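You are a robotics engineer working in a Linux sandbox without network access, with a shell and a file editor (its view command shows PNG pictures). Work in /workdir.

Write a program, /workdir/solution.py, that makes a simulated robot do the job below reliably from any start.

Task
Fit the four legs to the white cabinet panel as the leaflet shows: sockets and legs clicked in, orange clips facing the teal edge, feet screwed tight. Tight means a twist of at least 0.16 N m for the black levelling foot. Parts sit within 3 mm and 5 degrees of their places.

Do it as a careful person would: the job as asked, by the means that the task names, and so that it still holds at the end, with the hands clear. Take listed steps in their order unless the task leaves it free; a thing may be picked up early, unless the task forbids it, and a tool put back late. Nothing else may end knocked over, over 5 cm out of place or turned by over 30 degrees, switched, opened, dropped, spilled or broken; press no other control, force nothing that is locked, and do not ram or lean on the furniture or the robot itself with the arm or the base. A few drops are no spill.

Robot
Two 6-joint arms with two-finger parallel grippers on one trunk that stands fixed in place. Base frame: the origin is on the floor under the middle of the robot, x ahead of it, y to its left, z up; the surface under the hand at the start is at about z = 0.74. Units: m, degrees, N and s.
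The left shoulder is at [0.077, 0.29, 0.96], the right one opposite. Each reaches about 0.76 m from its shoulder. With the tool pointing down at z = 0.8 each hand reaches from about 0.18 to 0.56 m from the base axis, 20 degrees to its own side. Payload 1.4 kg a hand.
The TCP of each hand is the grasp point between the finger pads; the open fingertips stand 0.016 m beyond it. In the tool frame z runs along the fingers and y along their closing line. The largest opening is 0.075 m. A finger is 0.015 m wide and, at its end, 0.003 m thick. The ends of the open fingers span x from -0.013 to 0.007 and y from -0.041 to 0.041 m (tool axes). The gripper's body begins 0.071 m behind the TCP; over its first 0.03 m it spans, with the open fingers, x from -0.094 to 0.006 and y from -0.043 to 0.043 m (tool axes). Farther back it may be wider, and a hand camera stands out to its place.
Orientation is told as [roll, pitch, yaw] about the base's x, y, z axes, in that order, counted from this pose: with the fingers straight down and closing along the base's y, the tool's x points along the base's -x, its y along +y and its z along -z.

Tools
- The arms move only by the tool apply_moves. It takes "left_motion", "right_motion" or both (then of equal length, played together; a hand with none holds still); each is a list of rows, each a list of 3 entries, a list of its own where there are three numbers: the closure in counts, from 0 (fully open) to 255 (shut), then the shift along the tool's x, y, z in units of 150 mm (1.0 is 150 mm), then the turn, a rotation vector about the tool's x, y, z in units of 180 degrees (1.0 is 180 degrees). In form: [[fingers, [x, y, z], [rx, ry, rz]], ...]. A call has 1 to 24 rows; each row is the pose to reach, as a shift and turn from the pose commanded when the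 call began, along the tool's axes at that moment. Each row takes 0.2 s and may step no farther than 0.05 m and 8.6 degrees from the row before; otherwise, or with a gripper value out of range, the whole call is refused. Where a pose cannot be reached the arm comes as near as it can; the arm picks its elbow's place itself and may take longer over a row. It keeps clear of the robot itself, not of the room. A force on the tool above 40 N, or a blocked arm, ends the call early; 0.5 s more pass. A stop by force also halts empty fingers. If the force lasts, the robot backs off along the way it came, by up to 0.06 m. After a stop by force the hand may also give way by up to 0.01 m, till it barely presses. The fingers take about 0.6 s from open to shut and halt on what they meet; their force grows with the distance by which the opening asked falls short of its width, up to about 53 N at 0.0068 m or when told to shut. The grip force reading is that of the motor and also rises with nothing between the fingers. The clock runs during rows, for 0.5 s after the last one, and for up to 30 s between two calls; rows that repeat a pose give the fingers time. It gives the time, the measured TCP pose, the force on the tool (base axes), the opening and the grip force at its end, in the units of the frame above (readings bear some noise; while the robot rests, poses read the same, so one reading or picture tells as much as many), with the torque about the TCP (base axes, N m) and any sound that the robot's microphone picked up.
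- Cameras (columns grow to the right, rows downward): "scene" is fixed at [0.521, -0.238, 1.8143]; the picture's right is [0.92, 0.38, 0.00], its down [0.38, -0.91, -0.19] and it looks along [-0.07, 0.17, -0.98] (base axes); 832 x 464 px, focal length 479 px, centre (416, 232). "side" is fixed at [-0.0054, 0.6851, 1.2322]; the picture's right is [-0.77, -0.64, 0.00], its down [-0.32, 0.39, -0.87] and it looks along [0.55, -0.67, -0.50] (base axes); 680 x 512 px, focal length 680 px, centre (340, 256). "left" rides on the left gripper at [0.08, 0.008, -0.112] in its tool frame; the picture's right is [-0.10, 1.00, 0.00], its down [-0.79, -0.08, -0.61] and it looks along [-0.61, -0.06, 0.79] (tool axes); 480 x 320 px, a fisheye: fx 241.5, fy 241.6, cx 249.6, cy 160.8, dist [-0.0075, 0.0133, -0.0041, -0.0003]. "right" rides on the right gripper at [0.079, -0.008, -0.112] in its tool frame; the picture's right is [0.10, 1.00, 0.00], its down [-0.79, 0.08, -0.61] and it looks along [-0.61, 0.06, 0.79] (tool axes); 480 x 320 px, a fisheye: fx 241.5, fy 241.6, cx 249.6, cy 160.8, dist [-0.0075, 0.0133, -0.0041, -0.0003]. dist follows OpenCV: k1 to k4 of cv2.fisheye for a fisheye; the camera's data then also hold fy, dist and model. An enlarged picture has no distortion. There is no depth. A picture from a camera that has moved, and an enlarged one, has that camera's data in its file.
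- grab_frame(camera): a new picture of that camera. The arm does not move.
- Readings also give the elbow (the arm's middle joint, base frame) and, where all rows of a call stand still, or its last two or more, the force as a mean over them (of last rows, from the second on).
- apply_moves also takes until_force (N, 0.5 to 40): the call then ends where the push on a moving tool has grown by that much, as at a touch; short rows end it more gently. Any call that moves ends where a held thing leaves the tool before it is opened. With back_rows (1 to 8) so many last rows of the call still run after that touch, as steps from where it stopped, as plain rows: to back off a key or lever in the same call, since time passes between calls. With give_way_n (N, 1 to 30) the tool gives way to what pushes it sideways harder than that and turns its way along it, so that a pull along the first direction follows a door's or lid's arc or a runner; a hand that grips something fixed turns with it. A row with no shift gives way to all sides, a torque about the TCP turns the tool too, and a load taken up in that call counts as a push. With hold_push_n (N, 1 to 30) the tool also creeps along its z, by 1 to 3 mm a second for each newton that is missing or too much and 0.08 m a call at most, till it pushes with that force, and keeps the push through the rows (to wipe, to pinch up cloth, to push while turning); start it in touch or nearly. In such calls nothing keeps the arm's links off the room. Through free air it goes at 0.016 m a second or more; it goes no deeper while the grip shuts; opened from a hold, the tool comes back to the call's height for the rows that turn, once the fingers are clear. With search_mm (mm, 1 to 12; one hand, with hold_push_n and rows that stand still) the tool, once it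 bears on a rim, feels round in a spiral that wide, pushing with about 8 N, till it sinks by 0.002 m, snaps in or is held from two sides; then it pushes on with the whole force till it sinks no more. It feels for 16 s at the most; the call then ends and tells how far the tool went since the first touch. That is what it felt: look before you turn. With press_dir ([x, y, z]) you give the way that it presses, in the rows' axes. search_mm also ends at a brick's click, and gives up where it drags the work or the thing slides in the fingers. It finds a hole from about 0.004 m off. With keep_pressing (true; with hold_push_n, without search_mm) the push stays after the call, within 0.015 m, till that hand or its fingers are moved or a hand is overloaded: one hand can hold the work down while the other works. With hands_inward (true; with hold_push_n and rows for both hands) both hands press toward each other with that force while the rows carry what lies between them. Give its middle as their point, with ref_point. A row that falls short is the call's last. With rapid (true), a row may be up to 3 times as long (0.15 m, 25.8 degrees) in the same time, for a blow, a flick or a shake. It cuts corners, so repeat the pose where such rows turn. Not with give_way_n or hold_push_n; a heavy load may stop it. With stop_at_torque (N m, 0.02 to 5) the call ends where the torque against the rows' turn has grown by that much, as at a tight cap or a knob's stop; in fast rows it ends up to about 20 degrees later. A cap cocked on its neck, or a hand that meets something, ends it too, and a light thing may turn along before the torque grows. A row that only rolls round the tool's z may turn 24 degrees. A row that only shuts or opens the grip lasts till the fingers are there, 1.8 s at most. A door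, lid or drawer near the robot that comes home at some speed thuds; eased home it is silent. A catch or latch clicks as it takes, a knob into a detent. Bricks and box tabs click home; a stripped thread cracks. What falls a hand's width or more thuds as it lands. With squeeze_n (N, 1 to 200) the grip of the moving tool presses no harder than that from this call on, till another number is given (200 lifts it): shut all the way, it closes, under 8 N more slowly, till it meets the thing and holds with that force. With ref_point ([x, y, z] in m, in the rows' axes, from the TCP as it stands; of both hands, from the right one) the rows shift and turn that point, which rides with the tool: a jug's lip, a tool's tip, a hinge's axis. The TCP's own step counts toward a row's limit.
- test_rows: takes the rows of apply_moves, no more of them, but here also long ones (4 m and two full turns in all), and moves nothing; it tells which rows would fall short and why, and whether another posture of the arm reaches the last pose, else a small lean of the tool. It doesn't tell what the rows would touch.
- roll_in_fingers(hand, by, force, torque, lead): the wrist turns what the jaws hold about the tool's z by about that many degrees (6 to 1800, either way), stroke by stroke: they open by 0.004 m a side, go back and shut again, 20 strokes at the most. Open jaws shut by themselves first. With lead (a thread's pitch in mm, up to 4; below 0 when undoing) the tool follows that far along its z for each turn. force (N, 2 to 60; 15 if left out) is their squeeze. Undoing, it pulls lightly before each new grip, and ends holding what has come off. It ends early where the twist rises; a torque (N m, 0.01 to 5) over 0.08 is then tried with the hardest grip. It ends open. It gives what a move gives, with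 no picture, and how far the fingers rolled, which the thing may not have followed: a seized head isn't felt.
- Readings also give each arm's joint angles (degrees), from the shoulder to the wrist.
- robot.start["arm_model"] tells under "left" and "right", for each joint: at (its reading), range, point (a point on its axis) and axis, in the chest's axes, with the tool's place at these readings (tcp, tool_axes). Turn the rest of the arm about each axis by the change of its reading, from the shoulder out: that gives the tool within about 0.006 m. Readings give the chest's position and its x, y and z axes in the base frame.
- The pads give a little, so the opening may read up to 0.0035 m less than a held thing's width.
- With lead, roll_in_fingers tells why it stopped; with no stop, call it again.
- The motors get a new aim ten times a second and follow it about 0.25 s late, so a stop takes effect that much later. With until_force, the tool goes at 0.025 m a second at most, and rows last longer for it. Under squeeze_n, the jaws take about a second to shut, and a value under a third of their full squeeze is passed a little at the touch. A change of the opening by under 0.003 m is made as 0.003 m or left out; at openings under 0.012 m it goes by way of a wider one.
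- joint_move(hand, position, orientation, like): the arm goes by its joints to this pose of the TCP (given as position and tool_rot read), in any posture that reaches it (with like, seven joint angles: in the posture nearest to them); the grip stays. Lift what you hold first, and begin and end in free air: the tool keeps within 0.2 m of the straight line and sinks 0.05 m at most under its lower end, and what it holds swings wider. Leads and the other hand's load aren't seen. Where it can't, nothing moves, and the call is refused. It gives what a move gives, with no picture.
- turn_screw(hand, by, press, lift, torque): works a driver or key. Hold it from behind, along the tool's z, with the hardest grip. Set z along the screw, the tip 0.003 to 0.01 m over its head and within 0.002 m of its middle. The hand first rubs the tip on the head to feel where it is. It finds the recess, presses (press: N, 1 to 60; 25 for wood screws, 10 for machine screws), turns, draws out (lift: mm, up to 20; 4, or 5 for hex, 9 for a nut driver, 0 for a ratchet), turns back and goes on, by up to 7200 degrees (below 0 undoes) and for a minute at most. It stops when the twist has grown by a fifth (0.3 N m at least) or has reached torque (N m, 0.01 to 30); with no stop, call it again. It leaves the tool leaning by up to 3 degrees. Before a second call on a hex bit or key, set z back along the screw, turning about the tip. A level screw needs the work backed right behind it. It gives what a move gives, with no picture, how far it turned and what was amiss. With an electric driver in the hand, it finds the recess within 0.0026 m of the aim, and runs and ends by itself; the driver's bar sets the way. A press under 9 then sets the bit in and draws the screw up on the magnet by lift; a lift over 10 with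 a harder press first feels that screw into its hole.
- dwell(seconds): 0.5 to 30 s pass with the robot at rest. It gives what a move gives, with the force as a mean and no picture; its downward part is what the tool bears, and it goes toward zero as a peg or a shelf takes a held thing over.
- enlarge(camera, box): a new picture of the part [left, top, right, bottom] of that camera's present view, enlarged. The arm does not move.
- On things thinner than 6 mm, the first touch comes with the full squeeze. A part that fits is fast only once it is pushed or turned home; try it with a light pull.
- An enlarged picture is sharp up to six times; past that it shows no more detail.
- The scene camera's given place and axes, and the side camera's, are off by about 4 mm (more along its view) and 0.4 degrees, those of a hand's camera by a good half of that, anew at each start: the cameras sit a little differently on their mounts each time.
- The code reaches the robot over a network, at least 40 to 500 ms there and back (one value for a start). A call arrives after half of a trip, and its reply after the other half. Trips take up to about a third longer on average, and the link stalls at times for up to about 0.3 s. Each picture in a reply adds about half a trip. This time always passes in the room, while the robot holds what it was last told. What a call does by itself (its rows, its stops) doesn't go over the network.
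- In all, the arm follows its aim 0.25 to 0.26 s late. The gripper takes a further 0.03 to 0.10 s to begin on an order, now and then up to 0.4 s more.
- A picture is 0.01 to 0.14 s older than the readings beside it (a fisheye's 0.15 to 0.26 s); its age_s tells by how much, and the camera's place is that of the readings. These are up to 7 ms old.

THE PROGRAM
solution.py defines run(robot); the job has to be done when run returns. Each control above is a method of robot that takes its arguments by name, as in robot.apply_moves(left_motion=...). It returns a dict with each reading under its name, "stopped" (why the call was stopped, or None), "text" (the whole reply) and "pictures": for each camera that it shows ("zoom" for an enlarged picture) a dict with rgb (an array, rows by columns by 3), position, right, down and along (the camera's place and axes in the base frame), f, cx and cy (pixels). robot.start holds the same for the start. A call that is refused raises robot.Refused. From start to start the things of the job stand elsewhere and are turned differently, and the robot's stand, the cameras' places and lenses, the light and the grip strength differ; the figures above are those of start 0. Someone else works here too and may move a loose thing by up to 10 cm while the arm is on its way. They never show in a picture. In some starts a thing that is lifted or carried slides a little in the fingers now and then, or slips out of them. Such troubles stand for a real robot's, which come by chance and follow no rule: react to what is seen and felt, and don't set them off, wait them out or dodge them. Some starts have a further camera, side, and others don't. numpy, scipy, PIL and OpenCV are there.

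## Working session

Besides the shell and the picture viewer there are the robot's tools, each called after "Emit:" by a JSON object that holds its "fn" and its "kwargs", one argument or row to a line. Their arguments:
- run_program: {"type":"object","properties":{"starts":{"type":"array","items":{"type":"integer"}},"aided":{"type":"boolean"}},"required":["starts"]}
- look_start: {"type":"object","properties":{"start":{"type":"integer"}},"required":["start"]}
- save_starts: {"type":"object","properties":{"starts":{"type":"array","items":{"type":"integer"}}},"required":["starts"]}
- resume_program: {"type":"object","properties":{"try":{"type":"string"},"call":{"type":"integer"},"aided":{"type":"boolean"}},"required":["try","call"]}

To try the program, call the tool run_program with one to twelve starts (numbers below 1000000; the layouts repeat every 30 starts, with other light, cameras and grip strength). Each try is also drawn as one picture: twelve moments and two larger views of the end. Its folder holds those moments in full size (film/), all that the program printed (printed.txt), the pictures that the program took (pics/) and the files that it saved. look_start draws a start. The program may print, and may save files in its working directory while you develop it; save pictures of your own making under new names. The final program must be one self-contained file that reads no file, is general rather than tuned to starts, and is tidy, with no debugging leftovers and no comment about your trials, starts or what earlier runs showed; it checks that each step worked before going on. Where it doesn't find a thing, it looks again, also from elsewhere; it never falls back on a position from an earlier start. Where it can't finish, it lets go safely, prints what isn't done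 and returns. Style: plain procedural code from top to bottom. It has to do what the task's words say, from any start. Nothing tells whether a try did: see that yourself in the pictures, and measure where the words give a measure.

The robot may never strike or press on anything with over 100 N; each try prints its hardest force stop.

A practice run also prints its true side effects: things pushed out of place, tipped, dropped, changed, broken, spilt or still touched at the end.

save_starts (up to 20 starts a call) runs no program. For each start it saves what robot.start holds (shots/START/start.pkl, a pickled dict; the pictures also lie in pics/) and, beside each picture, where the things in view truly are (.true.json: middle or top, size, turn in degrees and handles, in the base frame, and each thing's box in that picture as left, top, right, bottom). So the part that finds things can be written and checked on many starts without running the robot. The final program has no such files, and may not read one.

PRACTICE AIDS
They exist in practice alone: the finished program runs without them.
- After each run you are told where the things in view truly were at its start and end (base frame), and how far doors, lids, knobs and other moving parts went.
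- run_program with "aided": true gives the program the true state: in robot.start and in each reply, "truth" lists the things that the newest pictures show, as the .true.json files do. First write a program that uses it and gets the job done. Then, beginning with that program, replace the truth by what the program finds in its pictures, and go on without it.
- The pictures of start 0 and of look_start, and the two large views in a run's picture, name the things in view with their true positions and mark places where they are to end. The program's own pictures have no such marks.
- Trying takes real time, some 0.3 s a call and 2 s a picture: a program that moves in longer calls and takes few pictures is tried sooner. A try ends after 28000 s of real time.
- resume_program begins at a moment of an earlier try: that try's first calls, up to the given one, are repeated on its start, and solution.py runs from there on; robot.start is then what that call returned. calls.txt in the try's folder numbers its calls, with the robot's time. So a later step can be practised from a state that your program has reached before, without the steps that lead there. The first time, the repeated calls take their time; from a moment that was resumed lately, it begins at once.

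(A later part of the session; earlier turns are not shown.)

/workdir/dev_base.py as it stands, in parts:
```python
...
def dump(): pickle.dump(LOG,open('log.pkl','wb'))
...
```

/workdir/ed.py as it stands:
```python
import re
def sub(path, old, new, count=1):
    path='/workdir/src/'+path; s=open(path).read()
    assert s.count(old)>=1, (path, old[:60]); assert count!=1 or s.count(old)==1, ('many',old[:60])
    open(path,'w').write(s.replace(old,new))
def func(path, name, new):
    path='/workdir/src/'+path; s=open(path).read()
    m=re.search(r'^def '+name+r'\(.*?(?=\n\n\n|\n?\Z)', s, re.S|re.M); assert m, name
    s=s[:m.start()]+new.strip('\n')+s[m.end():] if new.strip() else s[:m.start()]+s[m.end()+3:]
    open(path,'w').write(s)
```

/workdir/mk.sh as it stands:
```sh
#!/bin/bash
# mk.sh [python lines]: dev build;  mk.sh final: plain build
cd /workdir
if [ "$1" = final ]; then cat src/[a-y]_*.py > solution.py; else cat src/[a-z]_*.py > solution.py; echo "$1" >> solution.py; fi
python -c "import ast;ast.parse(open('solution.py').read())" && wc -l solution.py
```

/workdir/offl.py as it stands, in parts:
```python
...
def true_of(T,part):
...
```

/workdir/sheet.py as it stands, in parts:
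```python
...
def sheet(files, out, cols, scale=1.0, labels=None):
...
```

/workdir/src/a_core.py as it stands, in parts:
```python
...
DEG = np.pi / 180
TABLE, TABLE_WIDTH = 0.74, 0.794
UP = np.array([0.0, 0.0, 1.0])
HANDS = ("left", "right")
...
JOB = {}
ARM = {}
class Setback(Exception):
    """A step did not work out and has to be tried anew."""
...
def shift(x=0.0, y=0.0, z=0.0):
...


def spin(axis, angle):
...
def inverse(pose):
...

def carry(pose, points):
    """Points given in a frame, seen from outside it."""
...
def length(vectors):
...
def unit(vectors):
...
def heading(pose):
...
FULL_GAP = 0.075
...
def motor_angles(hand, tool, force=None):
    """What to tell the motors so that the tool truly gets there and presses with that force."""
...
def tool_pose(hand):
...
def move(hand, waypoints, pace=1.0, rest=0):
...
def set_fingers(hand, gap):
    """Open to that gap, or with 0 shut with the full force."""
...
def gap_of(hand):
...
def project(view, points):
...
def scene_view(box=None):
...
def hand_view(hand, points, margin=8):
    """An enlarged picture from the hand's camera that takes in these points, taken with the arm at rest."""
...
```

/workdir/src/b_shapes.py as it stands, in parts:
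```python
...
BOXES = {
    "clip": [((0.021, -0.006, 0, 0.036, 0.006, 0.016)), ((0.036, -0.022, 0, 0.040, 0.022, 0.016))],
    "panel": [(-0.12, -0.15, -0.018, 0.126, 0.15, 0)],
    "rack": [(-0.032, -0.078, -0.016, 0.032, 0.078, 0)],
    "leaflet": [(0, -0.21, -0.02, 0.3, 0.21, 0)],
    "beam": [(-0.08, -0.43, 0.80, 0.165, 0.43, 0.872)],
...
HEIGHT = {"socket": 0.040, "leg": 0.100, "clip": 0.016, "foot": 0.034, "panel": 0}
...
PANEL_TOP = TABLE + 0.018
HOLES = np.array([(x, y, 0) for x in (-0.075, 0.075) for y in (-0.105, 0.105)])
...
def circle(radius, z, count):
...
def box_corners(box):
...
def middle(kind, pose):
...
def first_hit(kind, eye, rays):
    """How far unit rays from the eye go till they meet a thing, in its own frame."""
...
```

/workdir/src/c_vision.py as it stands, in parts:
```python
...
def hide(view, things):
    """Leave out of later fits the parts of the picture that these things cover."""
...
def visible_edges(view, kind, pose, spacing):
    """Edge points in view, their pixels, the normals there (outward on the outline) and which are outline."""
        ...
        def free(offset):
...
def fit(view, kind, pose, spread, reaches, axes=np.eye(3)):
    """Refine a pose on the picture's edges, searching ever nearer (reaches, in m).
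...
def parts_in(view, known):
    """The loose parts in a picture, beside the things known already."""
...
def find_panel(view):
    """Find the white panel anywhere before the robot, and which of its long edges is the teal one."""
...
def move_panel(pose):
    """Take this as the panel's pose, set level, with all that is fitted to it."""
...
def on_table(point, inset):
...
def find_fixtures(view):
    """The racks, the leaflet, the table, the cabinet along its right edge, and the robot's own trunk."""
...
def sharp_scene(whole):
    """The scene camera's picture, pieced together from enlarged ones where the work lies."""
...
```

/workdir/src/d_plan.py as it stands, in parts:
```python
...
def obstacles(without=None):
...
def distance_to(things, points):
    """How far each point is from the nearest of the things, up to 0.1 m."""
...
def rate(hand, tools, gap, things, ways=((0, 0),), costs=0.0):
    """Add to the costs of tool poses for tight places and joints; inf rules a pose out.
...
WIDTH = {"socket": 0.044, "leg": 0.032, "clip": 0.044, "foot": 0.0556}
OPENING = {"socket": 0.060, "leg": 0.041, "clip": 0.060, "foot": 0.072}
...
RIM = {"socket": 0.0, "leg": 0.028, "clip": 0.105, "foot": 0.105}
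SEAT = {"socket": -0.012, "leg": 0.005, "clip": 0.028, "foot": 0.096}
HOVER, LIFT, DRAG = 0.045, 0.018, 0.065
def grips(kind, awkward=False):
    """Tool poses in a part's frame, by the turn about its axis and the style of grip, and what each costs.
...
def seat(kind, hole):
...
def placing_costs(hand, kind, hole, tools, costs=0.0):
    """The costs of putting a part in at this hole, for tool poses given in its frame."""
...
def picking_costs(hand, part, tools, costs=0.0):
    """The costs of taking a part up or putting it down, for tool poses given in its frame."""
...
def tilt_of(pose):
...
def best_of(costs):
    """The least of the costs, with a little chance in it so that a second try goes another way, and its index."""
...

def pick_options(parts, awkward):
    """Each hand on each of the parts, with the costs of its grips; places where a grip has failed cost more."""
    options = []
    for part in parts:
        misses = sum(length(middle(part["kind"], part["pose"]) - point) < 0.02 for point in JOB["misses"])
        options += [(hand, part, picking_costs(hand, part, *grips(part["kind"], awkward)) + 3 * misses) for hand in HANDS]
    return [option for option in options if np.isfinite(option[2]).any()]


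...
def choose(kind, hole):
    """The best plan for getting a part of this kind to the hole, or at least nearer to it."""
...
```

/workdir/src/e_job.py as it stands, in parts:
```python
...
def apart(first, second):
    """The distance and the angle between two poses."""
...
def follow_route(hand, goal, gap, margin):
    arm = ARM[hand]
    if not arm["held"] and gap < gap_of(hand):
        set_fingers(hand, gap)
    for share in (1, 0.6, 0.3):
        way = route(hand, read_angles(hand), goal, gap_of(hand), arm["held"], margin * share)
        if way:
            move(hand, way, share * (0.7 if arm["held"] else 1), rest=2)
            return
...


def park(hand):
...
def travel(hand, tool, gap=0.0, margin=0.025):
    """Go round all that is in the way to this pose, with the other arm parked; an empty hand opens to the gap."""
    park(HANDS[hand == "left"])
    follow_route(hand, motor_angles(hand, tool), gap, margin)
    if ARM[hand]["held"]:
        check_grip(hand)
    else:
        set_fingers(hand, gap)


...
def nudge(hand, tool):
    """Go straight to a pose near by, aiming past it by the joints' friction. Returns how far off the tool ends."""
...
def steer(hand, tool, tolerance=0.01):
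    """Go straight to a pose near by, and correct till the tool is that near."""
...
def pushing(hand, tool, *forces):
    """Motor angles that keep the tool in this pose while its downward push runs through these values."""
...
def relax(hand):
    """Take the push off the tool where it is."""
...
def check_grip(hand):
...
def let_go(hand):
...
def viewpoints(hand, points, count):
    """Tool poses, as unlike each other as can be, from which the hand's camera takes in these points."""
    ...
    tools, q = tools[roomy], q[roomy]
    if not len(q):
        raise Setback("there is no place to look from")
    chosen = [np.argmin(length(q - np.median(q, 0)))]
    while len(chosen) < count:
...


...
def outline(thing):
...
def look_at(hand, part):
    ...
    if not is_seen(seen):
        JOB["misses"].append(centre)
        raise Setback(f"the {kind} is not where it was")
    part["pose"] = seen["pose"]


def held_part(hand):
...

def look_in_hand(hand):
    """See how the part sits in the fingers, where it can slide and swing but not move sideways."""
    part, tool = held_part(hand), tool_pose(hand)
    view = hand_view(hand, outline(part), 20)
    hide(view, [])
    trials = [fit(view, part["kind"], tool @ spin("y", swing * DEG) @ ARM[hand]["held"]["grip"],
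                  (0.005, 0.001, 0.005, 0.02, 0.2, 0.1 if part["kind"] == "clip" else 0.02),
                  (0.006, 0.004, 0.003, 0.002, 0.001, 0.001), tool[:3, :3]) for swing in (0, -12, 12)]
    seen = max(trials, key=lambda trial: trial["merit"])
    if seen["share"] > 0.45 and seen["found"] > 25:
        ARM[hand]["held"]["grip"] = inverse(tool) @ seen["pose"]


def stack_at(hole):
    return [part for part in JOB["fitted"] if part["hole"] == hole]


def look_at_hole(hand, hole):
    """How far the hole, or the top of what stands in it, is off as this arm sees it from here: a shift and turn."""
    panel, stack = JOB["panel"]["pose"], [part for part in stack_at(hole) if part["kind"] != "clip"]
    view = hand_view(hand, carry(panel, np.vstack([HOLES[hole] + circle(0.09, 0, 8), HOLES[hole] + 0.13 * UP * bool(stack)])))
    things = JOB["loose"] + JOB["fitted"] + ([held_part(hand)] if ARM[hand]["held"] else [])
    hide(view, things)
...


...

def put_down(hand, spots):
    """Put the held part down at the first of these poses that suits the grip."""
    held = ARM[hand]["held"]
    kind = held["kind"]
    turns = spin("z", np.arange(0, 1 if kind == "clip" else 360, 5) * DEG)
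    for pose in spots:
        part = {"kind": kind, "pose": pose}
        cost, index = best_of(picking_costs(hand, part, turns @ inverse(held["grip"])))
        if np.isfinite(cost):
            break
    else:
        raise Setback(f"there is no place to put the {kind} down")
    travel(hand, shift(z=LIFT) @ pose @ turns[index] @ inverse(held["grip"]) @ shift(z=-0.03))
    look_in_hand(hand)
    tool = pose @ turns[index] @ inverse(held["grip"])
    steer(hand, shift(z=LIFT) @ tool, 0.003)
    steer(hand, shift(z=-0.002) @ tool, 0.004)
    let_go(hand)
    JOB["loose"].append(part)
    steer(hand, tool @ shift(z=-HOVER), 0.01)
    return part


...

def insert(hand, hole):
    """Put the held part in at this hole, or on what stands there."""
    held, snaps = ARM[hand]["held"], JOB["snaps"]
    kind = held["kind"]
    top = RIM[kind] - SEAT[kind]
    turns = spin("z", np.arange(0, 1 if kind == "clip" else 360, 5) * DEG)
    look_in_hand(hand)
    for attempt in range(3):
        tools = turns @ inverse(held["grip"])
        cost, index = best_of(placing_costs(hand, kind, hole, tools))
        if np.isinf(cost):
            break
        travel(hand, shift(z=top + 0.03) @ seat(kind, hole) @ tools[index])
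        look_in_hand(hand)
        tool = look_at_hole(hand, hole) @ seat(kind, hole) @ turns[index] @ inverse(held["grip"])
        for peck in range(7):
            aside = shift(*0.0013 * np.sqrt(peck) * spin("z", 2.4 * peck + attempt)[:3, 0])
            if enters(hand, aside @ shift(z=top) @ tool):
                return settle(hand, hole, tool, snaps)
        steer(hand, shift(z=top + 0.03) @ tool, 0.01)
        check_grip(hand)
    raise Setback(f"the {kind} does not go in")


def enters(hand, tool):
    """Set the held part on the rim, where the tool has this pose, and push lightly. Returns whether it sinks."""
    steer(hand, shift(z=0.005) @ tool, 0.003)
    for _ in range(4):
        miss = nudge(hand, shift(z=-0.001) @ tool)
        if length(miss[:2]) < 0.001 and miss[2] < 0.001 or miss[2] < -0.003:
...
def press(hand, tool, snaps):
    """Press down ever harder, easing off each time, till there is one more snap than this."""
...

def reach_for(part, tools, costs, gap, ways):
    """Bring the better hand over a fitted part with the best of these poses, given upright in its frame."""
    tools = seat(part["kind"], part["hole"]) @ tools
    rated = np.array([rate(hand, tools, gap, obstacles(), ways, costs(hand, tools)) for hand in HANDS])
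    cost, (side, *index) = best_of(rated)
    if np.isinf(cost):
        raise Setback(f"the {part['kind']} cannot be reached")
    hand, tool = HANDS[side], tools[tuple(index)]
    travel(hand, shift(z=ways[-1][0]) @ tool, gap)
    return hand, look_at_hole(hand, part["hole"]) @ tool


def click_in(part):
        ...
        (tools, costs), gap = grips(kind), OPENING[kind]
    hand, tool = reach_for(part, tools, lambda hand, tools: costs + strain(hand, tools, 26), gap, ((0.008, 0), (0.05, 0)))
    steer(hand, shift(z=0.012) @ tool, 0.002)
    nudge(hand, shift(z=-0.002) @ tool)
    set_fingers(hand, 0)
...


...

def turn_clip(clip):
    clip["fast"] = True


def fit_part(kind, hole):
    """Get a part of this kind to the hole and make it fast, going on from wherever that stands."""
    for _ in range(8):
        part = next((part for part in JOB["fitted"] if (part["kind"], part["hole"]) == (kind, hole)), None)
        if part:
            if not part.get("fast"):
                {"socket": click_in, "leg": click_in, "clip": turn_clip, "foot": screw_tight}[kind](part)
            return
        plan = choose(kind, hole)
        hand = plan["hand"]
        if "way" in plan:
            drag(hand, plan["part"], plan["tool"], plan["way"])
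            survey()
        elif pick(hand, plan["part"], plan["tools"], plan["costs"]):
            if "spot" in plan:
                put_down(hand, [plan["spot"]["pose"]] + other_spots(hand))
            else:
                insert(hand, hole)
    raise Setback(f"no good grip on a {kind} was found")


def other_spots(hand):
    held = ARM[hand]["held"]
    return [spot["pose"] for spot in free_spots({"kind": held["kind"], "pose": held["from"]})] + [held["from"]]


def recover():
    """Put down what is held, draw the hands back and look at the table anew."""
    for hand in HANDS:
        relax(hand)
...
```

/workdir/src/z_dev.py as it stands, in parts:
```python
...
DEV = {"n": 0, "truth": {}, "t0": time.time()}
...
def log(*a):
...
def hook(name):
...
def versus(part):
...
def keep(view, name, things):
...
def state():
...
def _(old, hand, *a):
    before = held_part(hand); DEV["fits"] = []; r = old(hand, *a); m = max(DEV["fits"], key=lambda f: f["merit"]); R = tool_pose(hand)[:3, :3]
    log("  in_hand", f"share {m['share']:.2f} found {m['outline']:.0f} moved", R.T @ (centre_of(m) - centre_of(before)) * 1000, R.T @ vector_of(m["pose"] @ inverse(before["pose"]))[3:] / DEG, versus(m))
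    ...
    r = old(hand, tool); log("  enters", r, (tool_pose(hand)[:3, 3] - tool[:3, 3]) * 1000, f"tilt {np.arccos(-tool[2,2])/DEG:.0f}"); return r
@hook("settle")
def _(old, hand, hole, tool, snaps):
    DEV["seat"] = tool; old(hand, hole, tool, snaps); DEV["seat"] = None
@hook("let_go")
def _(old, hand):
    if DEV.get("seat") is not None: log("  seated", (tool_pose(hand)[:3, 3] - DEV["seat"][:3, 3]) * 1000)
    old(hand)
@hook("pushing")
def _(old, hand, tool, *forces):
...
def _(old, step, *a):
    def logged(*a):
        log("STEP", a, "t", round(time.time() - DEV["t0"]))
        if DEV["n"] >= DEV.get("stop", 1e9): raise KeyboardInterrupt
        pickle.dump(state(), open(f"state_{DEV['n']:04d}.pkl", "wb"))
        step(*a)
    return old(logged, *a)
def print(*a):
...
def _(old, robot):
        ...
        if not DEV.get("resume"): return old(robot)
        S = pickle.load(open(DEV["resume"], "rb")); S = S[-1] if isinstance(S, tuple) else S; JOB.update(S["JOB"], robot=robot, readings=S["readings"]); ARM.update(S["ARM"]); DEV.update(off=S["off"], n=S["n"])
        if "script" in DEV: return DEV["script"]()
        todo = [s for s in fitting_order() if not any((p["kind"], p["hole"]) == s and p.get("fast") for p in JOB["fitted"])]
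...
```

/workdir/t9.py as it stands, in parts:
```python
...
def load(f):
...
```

```bash
cd /workdir; python - <<'E'
from ed import *
F='e_job.py'
sub(F,'''    arm = ARM[hand]
    if not arm["held"] and gap < gap_of(hand):''','''    arm = ARM[hand]
    arm["haven"] = None
    if not arm["held"] and gap < gap_of(hand):''')
sub(F,'''    follow_route(hand, motor_angles(hand, tool), gap, margin)
''','''    follow_route(hand, motor_angles(hand, tool), gap, margin)
    ARM[hand]["haven"] = tool
''')
sub(F,'''    if not len(q):
        raise Setback("there is no place to look from")
    chosen''','''    if not len(q):
        return []
    chosen''')
func(F,'look_in_hand','''
def look_in_hand(hand):
    """See how the part sits in the fingers, where it can slide and swing but not move sideways."""
    held, tool = ARM[hand]["held"], tool_pose(hand)
    view = hand_view(hand, outline(held_part(hand)), 25)
    view["plain"] = False
    hide(view, [])
    spread = (0.005, 0.001, 0.005, 0.02, 0.2, 0.1 if held["kind"] == "clip" else 0.02)

    def trial(x, z, swing):
        return fit(view, held["kind"], tool @ shift(x, 0, z) @ spin("y", swing * DEG) @ held["grip"], spread,
                   (0.004, 0.003, 0.002, 0.002, 0.001, 0.001), tool[:3, :3])

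    seen = trial(0, 0, 0)
    if seen["share"] < 0.85:
        slides = (-0.006, 0, 0.006)
        other = max((trial(x, z, swing) for x in slides for z in slides for swing in range(-24, 25, 8)),
                    key=lambda part: part["merit"])
        seen = other if other["merit"] > seen["merit"] + 10 else seen
    if seen["share"] > 0.55 and seen["outline"] > 30:
        held["grip"] = inverse(tool) @ seen["pose"]
''')
func(F,'look_at_hole','''
def look_at_panel(hand, hole):
    """A picture of a hole and what stands in it, and how far the panel is off as this arm sees it from here."""
    panel = JOB["panel"]["pose"]
    marks = np.vstack([circle(0.09, 0, 8), 0.13 * UP * bool(stack_at(hole))])
    view = hand_view(hand, carry(panel, HOLES[hole] + marks))
    view["plain"] = False
    if ARM[hand]["held"]:
        view["hidden"].append(project(view, outline(held_part(hand))))
    hide(view, JOB["loose"] + JOB["fitted"])
    seen = fit(view, "panel", panel, (0.005, 0.005, 0.002, 0.015, 0.015, 0.03),
               (0.01, 0.007, 0.005, 0.003, 0.002, 0.001))
    if (1 - seen["share"]) * seen["outline"] > 4 + 0.2 * seen["outline"]:
        raise Setback("the panel is not where it was")
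    return view, seen["pose"] @ inverse(panel)


def see_fitted(view, part, poses, spread):
    """The best fit of a fitted part from these guesses. One that is missing before it is fast is struck off."""
    hide(view, [other for other in JOB["loose"] + JOB["fitted"]
                if other.get("hole") != part["hole"] or other["kind"] != part["kind"] and top_of(other) > top_of(part)])
    seen = max((fit(view, part["kind"], pose, spread, (0.006, 0.004, 0.003, 0.002, 0.001, 0.001)) for pose in poses),
               key=lambda trial: trial["merit"])
    aside = carry(inverse(poses[0]), middle(part["kind"], seen["pose"]))[:2]
    if seen["outline"] > 20 and seen["share"] < 0.55 or length(aside) > 0.007:
        part["doubts"] += 1
        if part["doubts"] > 1 and not part["fast"]:
            JOB["fitted"] = [other for other in JOB["fitted"] if other is not part]
        raise Setback(f"the {part['kind']} does not stand in its place")
    return seen["pose"]


def top_of(part):
    return SEAT[part["kind"]] + HEIGHT[part["kind"]]


def look_at_hole(hand, hole):
    """How far the hole, or the top of what stands in it, is off as this arm sees it from here: a shift and turn."""
    view, change = look_at_panel(hand, hole)
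    point = carry(JOB["panel"]["pose"], HOLES[hole])
    found = carry(change, point)
    if stack_at(hole):
        part = max(stack_at(hole), key=top_of)
        spread = (0.001, 0.001, 0.001, 0.02, 0.02, 0.01) if part["fast"] else (0.002, 0.002, 0.006, 0.05, 0.05, 0.01)
        seen = see_fitted(view, part, [change @ part["pose"]], spread)
        point, found = (carry(pose, HEIGHT[part["kind"]] * UP) for pose in (part["pose"], seen))
    return shift(*found) @ spin("z", heading(change)) @ shift(*-point)


def look_at_clip(hand, clip):
    """See which way a fitted clip faces. Returns how far the panel is off as this arm sees it from here."""
    view, change = look_at_panel(hand, clip["hole"])
    guesses = change @ clip["pose"] @ spin("z", np.arange(0, 360, 12) * DEG)
    seen = see_fitted(view, clip, guesses, (0.001, 0.001, 0.003, 0.02, 0.02, 0.2))
    clip["pose"] = clip["pose"] @ spin("z", heading(inverse(guesses[0]) @ seen))
    return change


def in_sight(eye, points):
    """Which of the points nothing hides from the eye."""
    hits = [first_hit(thing["kind"], carry(inverse(thing["pose"]), eye), unit(points - eye) @ thing["pose"][:3, :3])
            for thing in JOB["fixtures"] + JOB["fitted"]]
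    return np.min(np.where(np.greater(hits, 0), hits, np.inf), 0) > length(points - eye) - 0.005


def look_over(points):
    """Take a hand to where its camera best sees these points. Returns which hand, or None."""
    options = []
    for hand in HANDS:
        for tool in viewpoints(hand, points, 16):
            eye = carry(tool, ARM[hand]["camera"][:3, 3])
            options.append((in_sight(eye, points).mean() - length(eye - points.mean(0)), hand, tool))
    if not options:
        return None
    _, hand, tool = max(options, key=lambda option: option[0])
    travel(hand, tool, margin=0.04)
    return hand


def search(kind):
    """Look over the table with the hands' cameras, first where the scene camera is blind, till such a part is found."""
    patch = np.stack(np.meshgrid(*[np.linspace(-0.08, 0.08, 5)] * 2, 0.0), -1).reshape(-1, 3)
    points = np.stack(np.meshgrid(np.arange(0.18, 0.81, 0.02), np.arange(-0.6, 0.6, 0.02), TABLE + 0.02), -1)
    points = points.reshape(-1, 3)[on_table(points.reshape(-1, 3), 0.01)]
    points = points[distance_to([thing for thing in obstacles() if thing["kind"] != "table"], points) > 0.02]
    needs = 1.0 + 5 * ~in_sight(JOB["scene_eye"], points) + JOB["chance"].uniform(0, JOB["setbacks"], len(points))
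    near = np.abs(points[:, None] - points).max(-1) < 0.085
    while needs.sum() > 30:
        index = np.argmax(near @ needs)
        needs[near[index]] = 0
        hand = look_over(points[near[index]])
        if hand:
            view = hand_view(hand, points[index] + 1.5 * patch)
            found = parts_in(view, screens() + JOB["loose"])
            JOB["loose"] += [dict(part, hidden=True) for part in found]
            if any(part["kind"] == kind for part in found):
                return
    raise Setback(f"no {kind} is to be found")
''')
func(F,'survey','''
def screens():
    """The things behind which loose parts cannot be made out."""
    return JOB["fitted"] + [thing for thing in JOB["fixtures"] if thing["kind"] in ("leaflet", "beam")]


def survey():
    """Look at the whole table from above, with both arms parked."""
    for hand in HANDS:
        park(hand)
    whole = scene_view()
    find_panel(whole)
    JOB["fixtures"] = find_fixtures(whole)
    view = sharp_scene(whole)
    hide(view, JOB["fitted"])
    panel = fit(view, "panel", JOB["panel"]["pose"], (0.005, 0.005, 0.01, 0.003, 0.003, 0.05),
                (0.003, 0.002, 0.001, 0.001))["pose"]
    if not JOB["scene_lift"]:
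        JOB["scene_lift"] = PANEL_TOP - panel[2, 3]
        view["pose"] = shift(z=JOB["scene_lift"]) @ view["pose"]
    move_panel(panel)
    JOB["scene_eye"] = view["pose"][:3, 3]
    hidden = [part for part in JOB["loose"] if part.get("hidden")]
    JOB["loose"] = hidden + parts_in(view, screens() + hidden)
''')
sub(F,'''        JOB["misses"].append(centre)
        raise Setback(f"the {kind} is not where it was")''','''        JOB["misses"].append(centre)
        part["hidden"] = False
        raise Setback(f"the {kind} is not where it was")''')
func(F,'put_down','''
def put_down(hand, spots):
    """Put the held part down at the first of these poses that suits the grip, if need be from just above it."""
    held = ARM[hand]["held"]
    kind = held["kind"]
    turns = spin("z", np.arange(0, 1 if kind == "clip" else 360, 5) * DEG)
    for above, pose in ((above, pose) for above in (0, 0.005, 0.012, 0.025) for pose in spots):
        raised = {"kind": kind, "pose": shift(z=above) @ pose}
        cost, index = best_of(picking_costs(hand, raised, turns @ inverse(held["grip"])))
        if np.isfinite(cost):
            break
    else:
        raise Setback(f"there is no place to put the {kind} down")
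    travel(hand, shift(z=LIFT) @ raised["pose"] @ turns[index] @ inverse(held["grip"]) @ shift(z=-0.03))
    look_in_hand(hand)
    tool = raised["pose"] @ turns[index] @ inverse(held["grip"])
    steer(hand, shift(z=LIFT) @ tool, 0.003)
    steer(hand, shift(z=-0.002) @ tool, 0.004)
    let_go(hand)
    JOB["loose"].append({"kind": kind, "pose": pose})
    steer(hand, tool @ shift(z=-HOVER), 0.01)
''')
func(F,'insert','''
def insert(hand, hole):
    """Put the held part in at this hole, or on what stands there, and let go of it."""
    held, snaps = ARM[hand]["held"], JOB["snaps"]
    kind = held["kind"]
    top = RIM[kind] - SEAT[kind]
    turns = spin("z", np.arange(0, 1 if kind == "clip" else 360, 5) * DEG)
    look_in_hand(hand)
    for attempt in range(3):
        tools = turns @ inverse(held["grip"])
        cost, index = best_of(placing_costs(hand, kind, hole, tools))
        if np.isinf(cost):
            break
        travel(hand, shift(z=top + 0.03) @ seat(kind, hole) @ tools[index])
        look_in_hand(hand)
        tool = look_at_hole(hand, hole) @ seat(kind, hole) @ turns[index] @ inverse(held["grip"])
        for peck in range(5 + 3 * attempt):
            aside = shift(*0.0014 * np.sqrt(peck) * spin("z", 2.4 * peck + attempt)[:3, 0])
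            if enters(hand, aside @ shift(z=top) @ tool) and sinks(hand, tool, snaps):
                relax(hand)
                JOB["fitted"].append({"kind": kind, "pose": seat(kind, hole), "hole": hole, "doubts": 0,
                                      "fast": JOB["snaps"] > snaps})
                let_go(hand)
                steer(hand, shift(z=top + 0.03) @ tool, 0.012)
                return
        steer(hand, shift(z=top + 0.03) @ tool, 0.01)
        check_grip(hand)
    raise Setback(f"the {kind} does not go in")
''')
func(F,'enters','''
def lean_on(hand, tool, force):
    """From about this pose, push down with that force. Returns how far below the pose the tool gets."""
    lag = ARM[hand]["aim"] - motor_angles(hand, tool)
    move(hand, lag + pushing(hand, tool, 0, force), 0.6, rest=2)
    return tool[2, 3] - tool_pose(hand)[2, 3]


def enters(hand, tool):
    """Set the held part on the rim, where the tool has this pose, and push lightly. Returns whether it gives way."""
    steer(hand, shift(z=0.005) @ tool, 0.003)
    for _ in range(4):
        miss = nudge(hand, shift(z=-0.001) @ tool)
        if length(miss[:2]) < 0.001 and miss[2] < 0.001 or miss[2] < -0.003:
            break
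    if lean_on(hand, tool, 8 if ARM[hand]["held"]["kind"] == "socket" else 5) > 0.0035:
        return True
    relax(hand)
    return False
''')
func(F,'settle','''
def sinks(hand, tool, snaps):
    """Bring a part that has entered down toward its seat, where the tool has this pose. Returns whether it goes."""
    kind = ARM[hand]["held"]["kind"]
    if kind == "socket":
        press(hand, tool, snaps)
        return True
    offset = tool_pose(hand)[:3, 3] - tool[:3, 3]
    tool, goal = shift(*offset[:2] / 2) @ tool, 0.007 if kind == "leg" else 0.0
    for level in np.linspace(offset[2], goal, int(max(offset[2], 0) / 0.02) + 2)[1:]:
        if nudge(hand, shift(z=level) @ tool)[2] > 0.004 and lean_on(hand, shift(z=level) @ tool, 4) < -0.005:
            relax(hand)
            return False
    return True
''')
func(F,'reach_for','''
def reach_for(part, tools, costs, gap, ways):
    """Bring the better hand near a fitted part, for the best of these poses. Returns the hand and that pose."""
    tools = part["pose"] @ tools
    rated = np.array([rate(hand, tools, gap, obstacles(), ways, costs(hand, tools)) for hand in HANDS])
    cost, (side, *index) = best_of(rated)
    if np.isinf(cost):
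        raise Setback(f"the {part['kind']} cannot be reached")
    hand, tool = HANDS[side], tools[tuple(index)]
    travel(hand, shift(z=ways[-1][0]) @ tool @ shift(z=-ways[-1][1]), gap)
    return hand, tool
''')
sub(F,'''((0.008, 0), (0.05, 0)))
''','''((0.008, 0), (0.05, 0)))
    tool = look_at_hole(hand, part["hole"]) @ tool
''')
func(F,'turn_clip','''
def turn_clip(clip):
    """See that a fitted clip faces the teal edge, and turn it on its leg where it does not."""
    home = seat("clip", clip["hole"])
    hand = look_over(carry(clip["pose"], box_corners(BOXES["clip"][1])))
    if hand:
        look_at_clip(hand, clip)
    for _ in range(6):
        askew = heading(inverse(home) @ clip["pose"])
        if hand and abs(askew) < 2.5 * DEG:
            clip["fast"] = True
            return
        turn = home @ spin("z", -np.clip(askew, -30 * DEG, 30 * DEG)) @ inverse(home)
        others, ways = obstacles(clip), ((0, 0), (0, 0.025), (0, 0.05), (0, 0.08))
        tools, costs = grips("clip", True)

        def turning_costs(hand, tools):
            return rate(hand, turn @ tools, OPENING["clip"], others, ways, rate(hand, tools, WIDTH["clip"], others, costs=costs))

        hand, tool = reach_for(clip, tools, turning_costs, OPENING["clip"], ways)
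        grip = inverse(clip["pose"]) @ tool
        change = look_at_clip(hand, clip)
        tool, askew = change @ clip["pose"] @ grip, heading(inverse(home) @ clip["pose"])
        turned = change @ clip["pose"] @ spin("z", -np.clip(askew, -35 * DEG, 35 * DEG)) @ grip
        steer(hand, tool @ shift(z=-0.02), 0.002)
        steer(hand, tool, 0.0012)
        set_fingers(hand, 0)
        nudge(hand, turned)
        set_fingers(hand, OPENING["clip"])
        steer(hand, turned @ shift(z=-0.08))
        look_at_clip(hand, clip)
    raise Setback("the clip does not stay facing the teal edge")
''')
sub(F,'''        plan = choose(kind, hole)
''','''        if all(misses_at(part) > 1 for part in JOB["loose"] if part["kind"] == kind):
            search(kind)
        plan = choose(kind, hole)
''')
func(F,'recover','''
def withdraw(hand):
    """Take the hand off whatever it touches, straight back to where it last stood free."""
    arm = ARM[hand]
    haven, arm["haven"] = arm["haven"], None
    if gap_of(hand) < 0.01:
        arm["held"] = None
    if haven is not None:
        relax(hand)
        if arm["fingers"] == 255 and gap_of(hand) > 0.01 and not arm["held"]:
            set_fingers(hand, min(gap_of(hand) + 0.015, FULL_GAP))
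        nudge(hand, haven)


def recover():
    """Draw the hands back, put down what they hold and look at the table anew."""
    for hand in HANDS:
        withdraw(hand)
        if ARM[hand]["held"]:
            put_down(hand, other_spots(hand))
    survey()
''')
sub('d_plan.py','''def pick_options(parts, awkward):
    """Each hand on each of the parts, with the costs of its grips; places where a grip has failed cost more."""
    options = []
    for part in parts:
        misses = sum(length(middle(part["kind"], part["pose"]) - point) < 0.02 for point in JOB["misses"])
        options += [(hand, part, picking_costs(hand, part, *grips(part["kind"], awkward)) + 3 * misses) for hand in HANDS]
''','''def misses_at(part):
    """How often a part has been missed at this place."""
    return sum(length(middle(part["kind"], part["pose"]) - point) < 0.02 for point in JOB["misses"])


def pick_options(parts, awkward):
    """Each hand on each of the parts, with the costs of its grips; doubtful parts cost more."""
    options = []
    for part in parts:
        doubt = 3 * misses_at(part) + 2 * (part.get("merit", 99) < 30)
        options += [(hand, part, picking_costs(hand, part, *grips(part["kind"], awkward)) + doubt) for hand in HANDS]
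''')
Z='z_dev.py'
sub(Z,'''@hook("settle")
def _(old, hand, hole, tool, snaps):
    DEV["seat"] = tool; old(hand, hole, tool, snaps); DEV["seat"] = None
@hook("let_go")
def _(old, hand):
    if DEV.get("seat") is not None: log("  seated", (tool_pose(hand)[:3, 3] - DEV["seat"][:3, 3]) * 1000)
    old(hand)
''','''@hook("sinks")
def _(old, hand, tool, snaps):
    r = old(hand, tool, snaps); log("  sinks", r, (tool_pose(hand)[:3, 3] - tool[:3, 3]) * 1000); return r
@hook("look_at_clip")
def _(old, hand, clip):
    DEV["fits"] = []
    try: return old(hand, clip)
    finally:
        m = max(DEV["fits"][1:] or DEV["fits"], key=lambda f: f["merit"]); P = DEV["fits"][0]
        log("  at_clip", f"panel {P['share']:.2f} {P['outline']} clip {m['share']:.2f} {m['outline']} askew {heading(inverse(P['pose']) @ m['pose']) / DEG:.1f}", (carry(inverse(P["pose"]), m["pose"][:3, 3]) - HOLES[clip["hole"]]) * 1000, versus(m))
        keep(DEV["view"], "clip", [m, P])
@hook("parts_in")
def _(old, view, known):
    r = old(view, known)
    if "on_camera" in view: log("  search", [(p["kind"], (middle(p["kind"], p["pose"]) * 1000).round().tolist(), round(p["share"], 2)) for p in r]); keep(view, "search", r)
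    return r
''')
sub(Z,'''ARM.update(S["ARM"]); DEV''','''ARM.update(S["ARM"]); [a.setdefault("haven", None) for a in ARM.values()]; [p.setdefault("doubts", 0) for p in JOB["fitted"]]; DEV''')
sub(Z,'''        if "script" in DEV''','''        if DEV.get("survey"): survey()
        if "script" in DEV''')
E
./mk.sh 'DEV.update(resume="/workdir/runs/027_start0/state_0464.pkl", stop=700, survey=1)'; python - <<'E'
exec(open('/workdir/t9.py').read().split("if __name__")[0])
# replay in-hand fits with the new code
for f in ['027_start0/z_0258','027_start3/z_0356','027_start3/z_0310','027_start3/z_0313','027_start4/z_0283','027_start4/z_0433']:
    v,things,T,S=load(f'runs/{f}_hand.pkl'); hand=[h for h in HANDS if ARM[h]['held']][0]
    prev=sorted(g for g in glob.glob(f'runs/{f[:10]}/z_*_hand.pkl') if g<f'runs/{f}_hand.pkl')[-1]
    P=pickle.load(open(prev,'rb'))[-1]['ARM'][hand]['held']
    if P and P['kind']==ARM[hand]['held']['kind']: ARM[hand]['held']['grip']=P['grip']
    import offl; hand_view=lambda *a:v
    b=held_part(hand); t0=time.time(); look_in_hand(hand); a=held_part(hand); t,e=true_of(T,a)
    print(f,'tilt',round(tilt_of(b['pose']),1),'->',round(tilt_of(a['pose']),1),'true',t['tilt'],e*1000,round(time.time()-t0,1))
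E
```

```text
1962 solution.py
027_start0/z_0258 tilt 0.6 -> 1.3 true 1 [ 2.677  -4.1214 -5.6845] 0.9
027_start3/z_0356 tilt 0.6 -> 1.4 true 1 [ 0.4345  4.2494 -2.5497] 0.0
027_start3/z_0310 tilt 83.5 -> 83.6 true 90 [ 2.3303  3.336  -6.8165] 0.0
027_start3/z_0313 tilt 0.6 -> 1.5 true 7 [ 4.9887  7.2476 -0.8446] 0.0
027_start4/z_0283 tilt 0.2 -> 3.0 true 2 [0.5811 0.2545 1.7274] 0.0
027_start4/z_0433 tilt 3.9 -> 6.3 true 6 [2.8868 1.5567 0.715 ] 0.0
```

```bash
cd /workdir; cat > t15.py <<'E'
exec(open('/workdir/t9.py').read().split("if __name__")[0])
ims=[]
for f in sys.argv[1:]:
    v,things,T,S=load(f'runs/{f}_hand.pkl'); hand=[h for h in HANDS if ARM[h]['held']][0]
    prev=sorted(g for g in glob.glob(f'runs/{f.split("/")[0]}/z_*_hand.pkl') if g<f'runs/{f}_hand.pkl')[-1]
    P=pickle.load(open(prev,'rb'))[-1]['ARM'][hand]['held']
    if P and P['kind']==ARM[hand]['held']['kind'] and np.allclose(P['from'],ARM[hand]['held']['from']): ARM[hand]['held']['grip']=P['grip']
    hand_view=lambda *a:v
    b=held_part(hand); t0=time.time(); look_in_hand(hand); a=held_part(hand); t,e=true_of(T,a); tool=tool_pose(hand)
    print(f,'tilt',round(tilt_of(b['pose']),1),'->',round(tilt_of(a['pose']),1),'true',t['tilt'],'err tool axes',e@tool[:3,:3]*1000,'ray',unit(a['pose'][:3,3]-v['pose'][:3,3])@tool[:3,:3]*10)
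    print('   ',[ (sw,round(r['merit']),round(r['share'],2),round(tilt_of(r['pose']))) for sw in range(-12,13,4) for r in [fit(v,a['kind'],tool@spin('y',sw*DEG)@inverse(tool)@b['pose'],(0.005,0.001,0.005,0.02,0.2,0.02),(0.004,0.003,0.002,0.002,0.001,0.001),tool[:3,:3])]])
    im=np.ascontiguousarray(v['rgb'].astype(np.uint8))
    _,px,n,o=visible_edges(v,a['kind'],a['pose'],0.002)
    for p,oo in zip(px,o): cv2.circle(im,tuple(p.astype(int).tolist()),1,(0,255,0) if oo else (0,200,255),-1)
    ims.append(im)
sheet(ims,'v/a.png',2,0.9)
E
python t15.py 027_start0/z_0258 027_start3/z_0356 027_start3/z_0310 027_start3/z_0313
```

```text
027_start0/z_0258 tilt 0.6 -> 1.3 true 1 err tool axes [-5.7  4.7  1.4] ray [-7.  -0.4  7.1]
    [(-12, 19, np.float64(0.75), 16), (-8, 18, np.float64(0.74), 9), (-4, 25, np.float64(0.84), 1), (0, 27, np.float64(0.84), 1), (4, 31, np.float64(0.84), 1), (8, 9, np.float64(0.54), 4), (12, 4, np.float64(0.53), 9)]
027_start3/z_0356 tilt 0.6 -> 1.4 true 1 err tool axes [-4.3 -0.7 -2.4] ray [-6.8 -0.3  7.4]
    [(-12, 13, np.float64(0.71), 14), (-8, 24, np.float64(0.81), 13), (-4, 41, np.float64(1.0), 1), (0, 41, np.float64(1.0), 1), (4, 41, np.float64(1.0), 1), (8, 41, np.float64(1.0), 1), (12, 12, np.float64(0.6), 8)]
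027_start3/z_0310 tilt 83.5 -> 83.6 true 90 err tool axes [ 2.1 -2.4  7.3] ray [-5.7  0.4  8.2]
    [(-12, 27, np.float64(0.97), 90), (-8, 27, np.float64(0.97), 90), (-4, 27, np.float64(0.97), 90), (0, 19, np.float64(0.93), 84), (4, 18, np.float64(0.93), 84), (8, 10, np.float64(0.86), 74), (12, 10, np.float64(0.86), 72)]
027_start3/z_0313 tilt 0.6 -> 1.5 true 7 err tool axes [5.1 4.8 5.4] ray [-5.8  0.5  8.2]
    [(-12, 32, np.float64(1.0), 7), (-8, 32, np.float64(1.0), 7), (-4, 32, np.float64(1.0), 7), (0, 19, np.float64(0.85), 2), (4, 9, np.float64(0.72), 1), (8, 6, np.float64(0.72), 8), (12, 5, np.float64(0.68), 11)]
```

View /workdir/v/a.png

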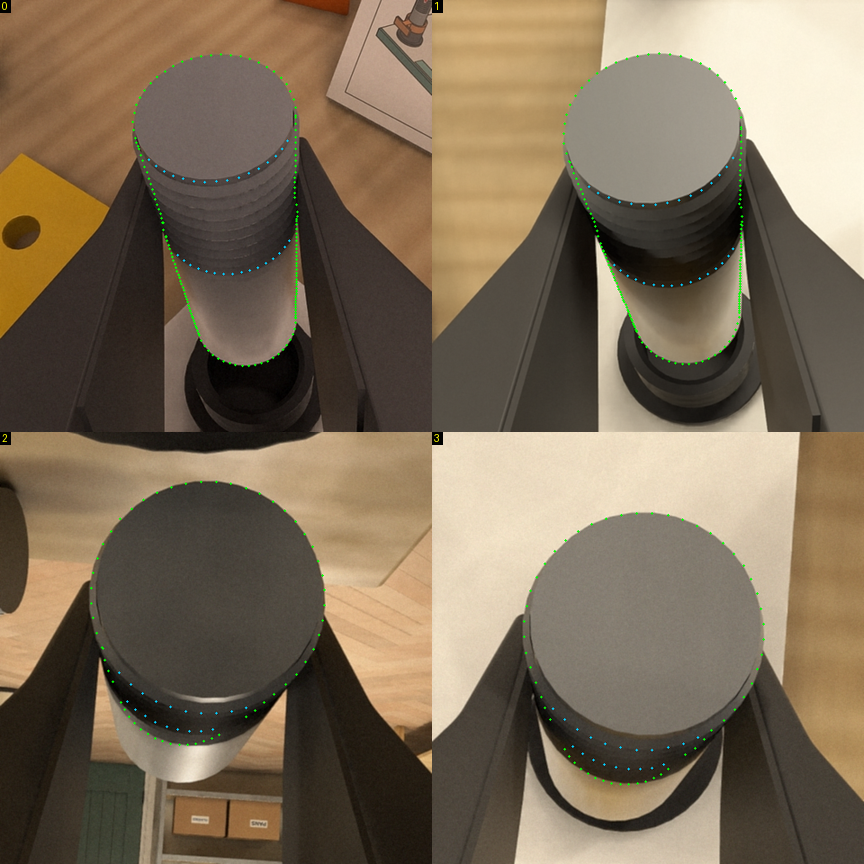

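Emit:
{"fn": "resume_program", "kwargs": {
  "try": "027_start0",
  "call": 464,
  "aided": true
}}

```text
start 0: the program crashed; ended at 661 s after 0 calls; force stops 0; side effects: none; picture: runs/028_start0/film.png
truly, at the start (base frame, m): white cabinet panel middle [0.452, -0.03, 0.749], turned -90.0 degrees; orange plinth clip middle [0.747, 0.214, 0.748], turned -70.0 degrees; orange plinth clip middle [0.66, -0.362, 0.748], turned -156.0 degrees; black leg socket middle [0.421, 0.191, 0.764], turned -82.0 degrees; grey cabinet leg middle [0.302, 0.321, 0.756], turned 141.0 degrees; black levelling foot middle [0.542, 0.313, 0.757], turned -110.0 degrees; black leg socket middle [0.44, -0.247, 0.764], turned -90.0 degrees; grey cabinet leg middle [0.34, -0.398, 0.756], turned -73.0 degrees; black levelling foot middle [0.268, -0.184, 0.757], turned 81.0 degrees; black leg socket middle [0.573, 0.201, 0.76], turned -158.0 degrees; grey cabinet leg middle [0.304, 0.194, 0.756], turned -56.0 degrees; black levelling foot middle [0.274, 0.101, 0.757], turned 166.0 degrees; black leg socket middle [0.584, -0.243, 0.76], turned -147.0 degrees; grey cabinet leg middle [0.473, -0.359, 0.756], turned -105.0 degrees; black levelling foot middle [0.327, -0.294, 0.757], turned -22.0 degrees; socket rack middle [0.485, -0.247, 0.748], turned -90.0 degrees
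truly, at the end (base frame, m): white cabinet panel middle [0.452, -0.03, 0.749], turned -90.0 degrees; orange plinth clip middle [0.747, 0.214, 0.748], turned -70.0 degrees; orange plinth clip middle [0.66, -0.362, 0.748], turned -156.0 degrees; black leg socket middle [0.53, 0.075, 0.766], turned -51.0 degrees; grey cabinet leg middle [0.398, -0.018, 0.774], turned -45.0 degrees; black levelling foot middle [0.542, 0.313, 0.757], turned -110.0 degrees; black leg socket middle [0.529, -0.135, 0.766], turned -81.0 degrees; grey cabinet leg middle [0.38, 0.075, 0.813], turned -151.0 degrees; black levelling foot middle [0.268, -0.184, 0.757], turned 81.0 degrees; black leg socket middle [0.38, -0.135, 0.767], turned 89.0 degrees; grey cabinet leg middle [0.53, 0.075, 0.813], turned 119.0 degrees; black levelling foot middle [0.274, 0.101, 0.757], turned 166.0 degrees; black leg socket middle [0.38, 0.075, 0.766], turned -158.0 degrees; grey cabinet leg middle [0.529, -0.135, 0.813], turned -155.0 degrees; black levelling foot middle [0.327, -0.294, 0.757], turned -22.0 degrees; socket rack middle [0.466, 0.197, 0.748], turned -82.0 degrees
Traceback (most recent call last):
  File "solution.py", line 1816, in <lambda>
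    globals()[name] = lambda *a, **k: f(old, *a, **k)
                                      ~^^^^^^^^^^^^^^
  File "solution.py", line 1954, in _
    S = pickle.load(open(DEV["resume"], "rb")); S = S[-1] if isinstance(S, tuple) else S; JOB.update(S["JOB"], robot=robot, readings=S["readings"]); ARM.update(S["ARM"]); [a.setdefault("haven", None) for a in ARM.values()]; [p.setdefault("doubts", 0) for p in JOB["fitted"]]; DEV.update(off=S["off"], n=S["n"])
                    ~~~~^^^^^^^^^^^^^^^^^^^^^
FileNotFoundError: [Errno 2] No such file or directory: '/workdir/runs/027_start0/state_0464.pkl'
```

```bash
cd /workdir; python - <<'E'
from ed import *
sub('e_job.py','''    def trial(x, z, swing):
        return fit(view, held["kind"], tool @ shift(x, 0, z) @ spin("y", swing * DEG) @ held["grip"], spread,
                   (0.004, 0.003, 0.002, 0.002, 0.001, 0.001), tool[:3, :3])

    seen = trial(0, 0, 0)
    if seen["share"] < 0.85:
        slides = (-0.006, 0, 0.006)
        other = max((trial(x, z, swing) for x in slides for z in slides for swing in range(-24, 25, 8)),
                    key=lambda part: part["merit"])
        seen = other if other["merit"] > seen["merit"] + 10 else seen
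    if seen["share"] > 0.55 and seen["outline"] > 30:
        held["grip"] = inverse(tool) @ seen["pose"]
''','''    guesses = [tool @ shift(x, 0, z) @ spin("y", swing * DEG) @ held["grip"] for swing in range(-24, 25, 6)
               for x, z in ((0, 0), (-0.007, 0), (0.007, 0), (0, -0.007), (0, 0.007))]
    trials = [fit(view, held["kind"], guess, spread, (0.004, 0.003, 0.002, 0.002, 0.001, 0.001), tool[:3, :3])
              for guess in guesses]
    seen = max(trials, key=lambda part: part["merit"] - apart(tool @ held["grip"], part["pose"])[1] / (2 * DEG))
    if seen["share"] > 0.55 and seen["outline"] > 25:
        held["grip"] = inverse(tool) @ seen["pose"]
''')
sub('z_dev.py','''        if DEV["n"] >= DEV.get("stop", 1e9): raise KeyboardInterrupt
        pickle.dump(state(), open(f"state_{DEV['n']:04d}.pkl", "wb"))
''','''        pickle.dump(state(), open(f"state_{DEV['n']:04d}.pkl", "wb"))
        if DEV["n"] >= DEV.get("stop", 1e9): raise KeyboardInterrupt
''')
sub('z_dev.py','''m = max(DEV["fits"], key=lambda f: f["merit"]); R''','''m = min(DEV["fits"], key=lambda f: np.abs(f["pose"] - held_part(hand)["pose"]).sum()); R''')
E
cat > t16.py <<'E'
exec(open('/workdir/t9.py').read().split("if __name__")[0])
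for f in sorted(glob.glob(sys.argv[1])):
    v,things,T,S=load(f); hand=[h for h in HANDS if ARM[h]['held']][0]; old=held_part(hand)
    prev=sorted(g for g in glob.glob(f.split('/z_')[0]+'/z_*_hand.pkl') if g<f)[-1:]
    P=pickle.load(open(prev[0],'rb'))[-1]['ARM'][hand]['held'] if prev else None
    if P and P['kind']==ARM[hand]['held']['kind'] and np.allclose(P['from'],ARM[hand]['held']['from']): ARM[hand]['held']['grip']=P['grip']
    hand_view=lambda *a:v
    t0=time.time(); look_in_hand(hand); a=held_part(hand); t,e=true_of(T,a); d=abs(tilt_of(a['pose'])-t['tilt']); d0=abs(tilt_of(old['pose'])-t['tilt'])
    if d>2 or d0>2 or apart(a['pose'],old['pose'])[0]>0.0015: print(f[5:],a['kind'],'tilt old',round(tilt_of(old['pose']),1),'new',round(tilt_of(a['pose']),1),'true',t['tilt'],e*1000,(middle(a['kind'],a['pose'])-middle(a['kind'],old['pose']))*1000,round(time.time()-t0,1))
E
python t16.py 'runs/027*/z_*_hand.pkl'; ./mk.sh 'DEV.update(resume="/workdir/runs/027_start0/state_0401.pkl", stop=700, survey=1)'
```

```text
027_start0/z_0136_hand.pkl socket tilt old 2.8 new 3.1 true 0 [ 4.6 -1.7  1.9] [-0.1  0.1  0.1] 0.8
027_start0/z_0138_hand.pkl socket tilt old 0.2 new 0.2 true 3 [ 3.4 -5.6  1.4] [-0.1  0.   0.1] 0.8
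027_start0/z_0162_hand.pkl socket tilt old 0.5 new 5.4 true 0 [ 1.9 -1.1  1.9] [-0.2  0.2  0.3] 0.7
027_start0/z_0204_hand.pkl socket tilt old 0.6 new 1.0 true 1 [ 1.9 -2.1  1.1] [ 1.5 -0.1 -0.5] 0.7
027_start0/z_0258_hand.pkl leg tilt old 15.7 new 0.7 true 1 [ 2.1 -4.8 -4.4] [3.6 2.8 2.9] 0.6
027_start3/z_0143_hand.pkl socket tilt old 1.6 new 0.2 true 1 [5.5 3.  2.1] [ 2.   0.4 -1. ] 0.8
027_start3/z_0145_hand.pkl socket tilt old 0.6 new 1.0 true 0 [2.  6.6 0.1] [ 1.4 -0.8 -0.7] 0.8
027_start3/z_0310_hand.pkl leg tilt old 83.5 new 89.8 true 90 [ 2.1  5.7 -3.1] [-1.1  3.4  4.4] 0.6
027_start3/z_0313_hand.pkl leg tilt old 8.4 new 7.2 true 7 [ 4.4  3.7 -3.9] [0.6 0.8 0.1] 0.5
027_start3/z_0356_hand.pkl leg tilt old 6.9 new 1.4 true 1 [ 0.4  4.2 -2.5] [ 0.2 -1.6  2.1] 0.6
027_start4/z_0149_hand.pkl socket tilt old 2.8 new 2.9 true 0 [0.8 1.  2.7] [ 0.4 -0.  -0. ] 0.8
027_start4/z_0151_hand.pkl socket tilt old 0.2 new 0.2 true 3 [0.5 1.7 2.2] [-0.  0.  0.] 0.8
027_start4/z_0179_hand.pkl socket tilt old 0.5 new 7.5 true 0 [2.  1.2 1.7] [-0.1 -0.3 -0.9] 0.7
027_start4/z_0182_hand.pkl socket tilt old 0.2 new 6.8 true 0 [5.1 2.1 1.5] [ 0.   0.2 -0.8] 0.7
027_start4/z_0231_hand.pkl socket tilt old 0.6 new 0.9 true 3 [ 0.7 -0.3  1.6] [0.1 0.1 0.1] 0.8
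027_start4/z_0283_hand.pkl socket tilt old 6.0 new 0.2 true 2 [1.  0.3 0.7] [ 0.   0.1 -1.8] 0.8
027_start4/z_0344_hand.pkl leg tilt old 2.5 new 2.9 true 3 [3.5 1.3 0. ] [-0.3 -0.6  0.1] 0.5
027_start4/z_0433_hand.pkl leg tilt old 1.2 new 6.5 true 6 [2.8 1.5 0.7] [2.5 1.5 2.8] 0.5
1957 solution.py
```

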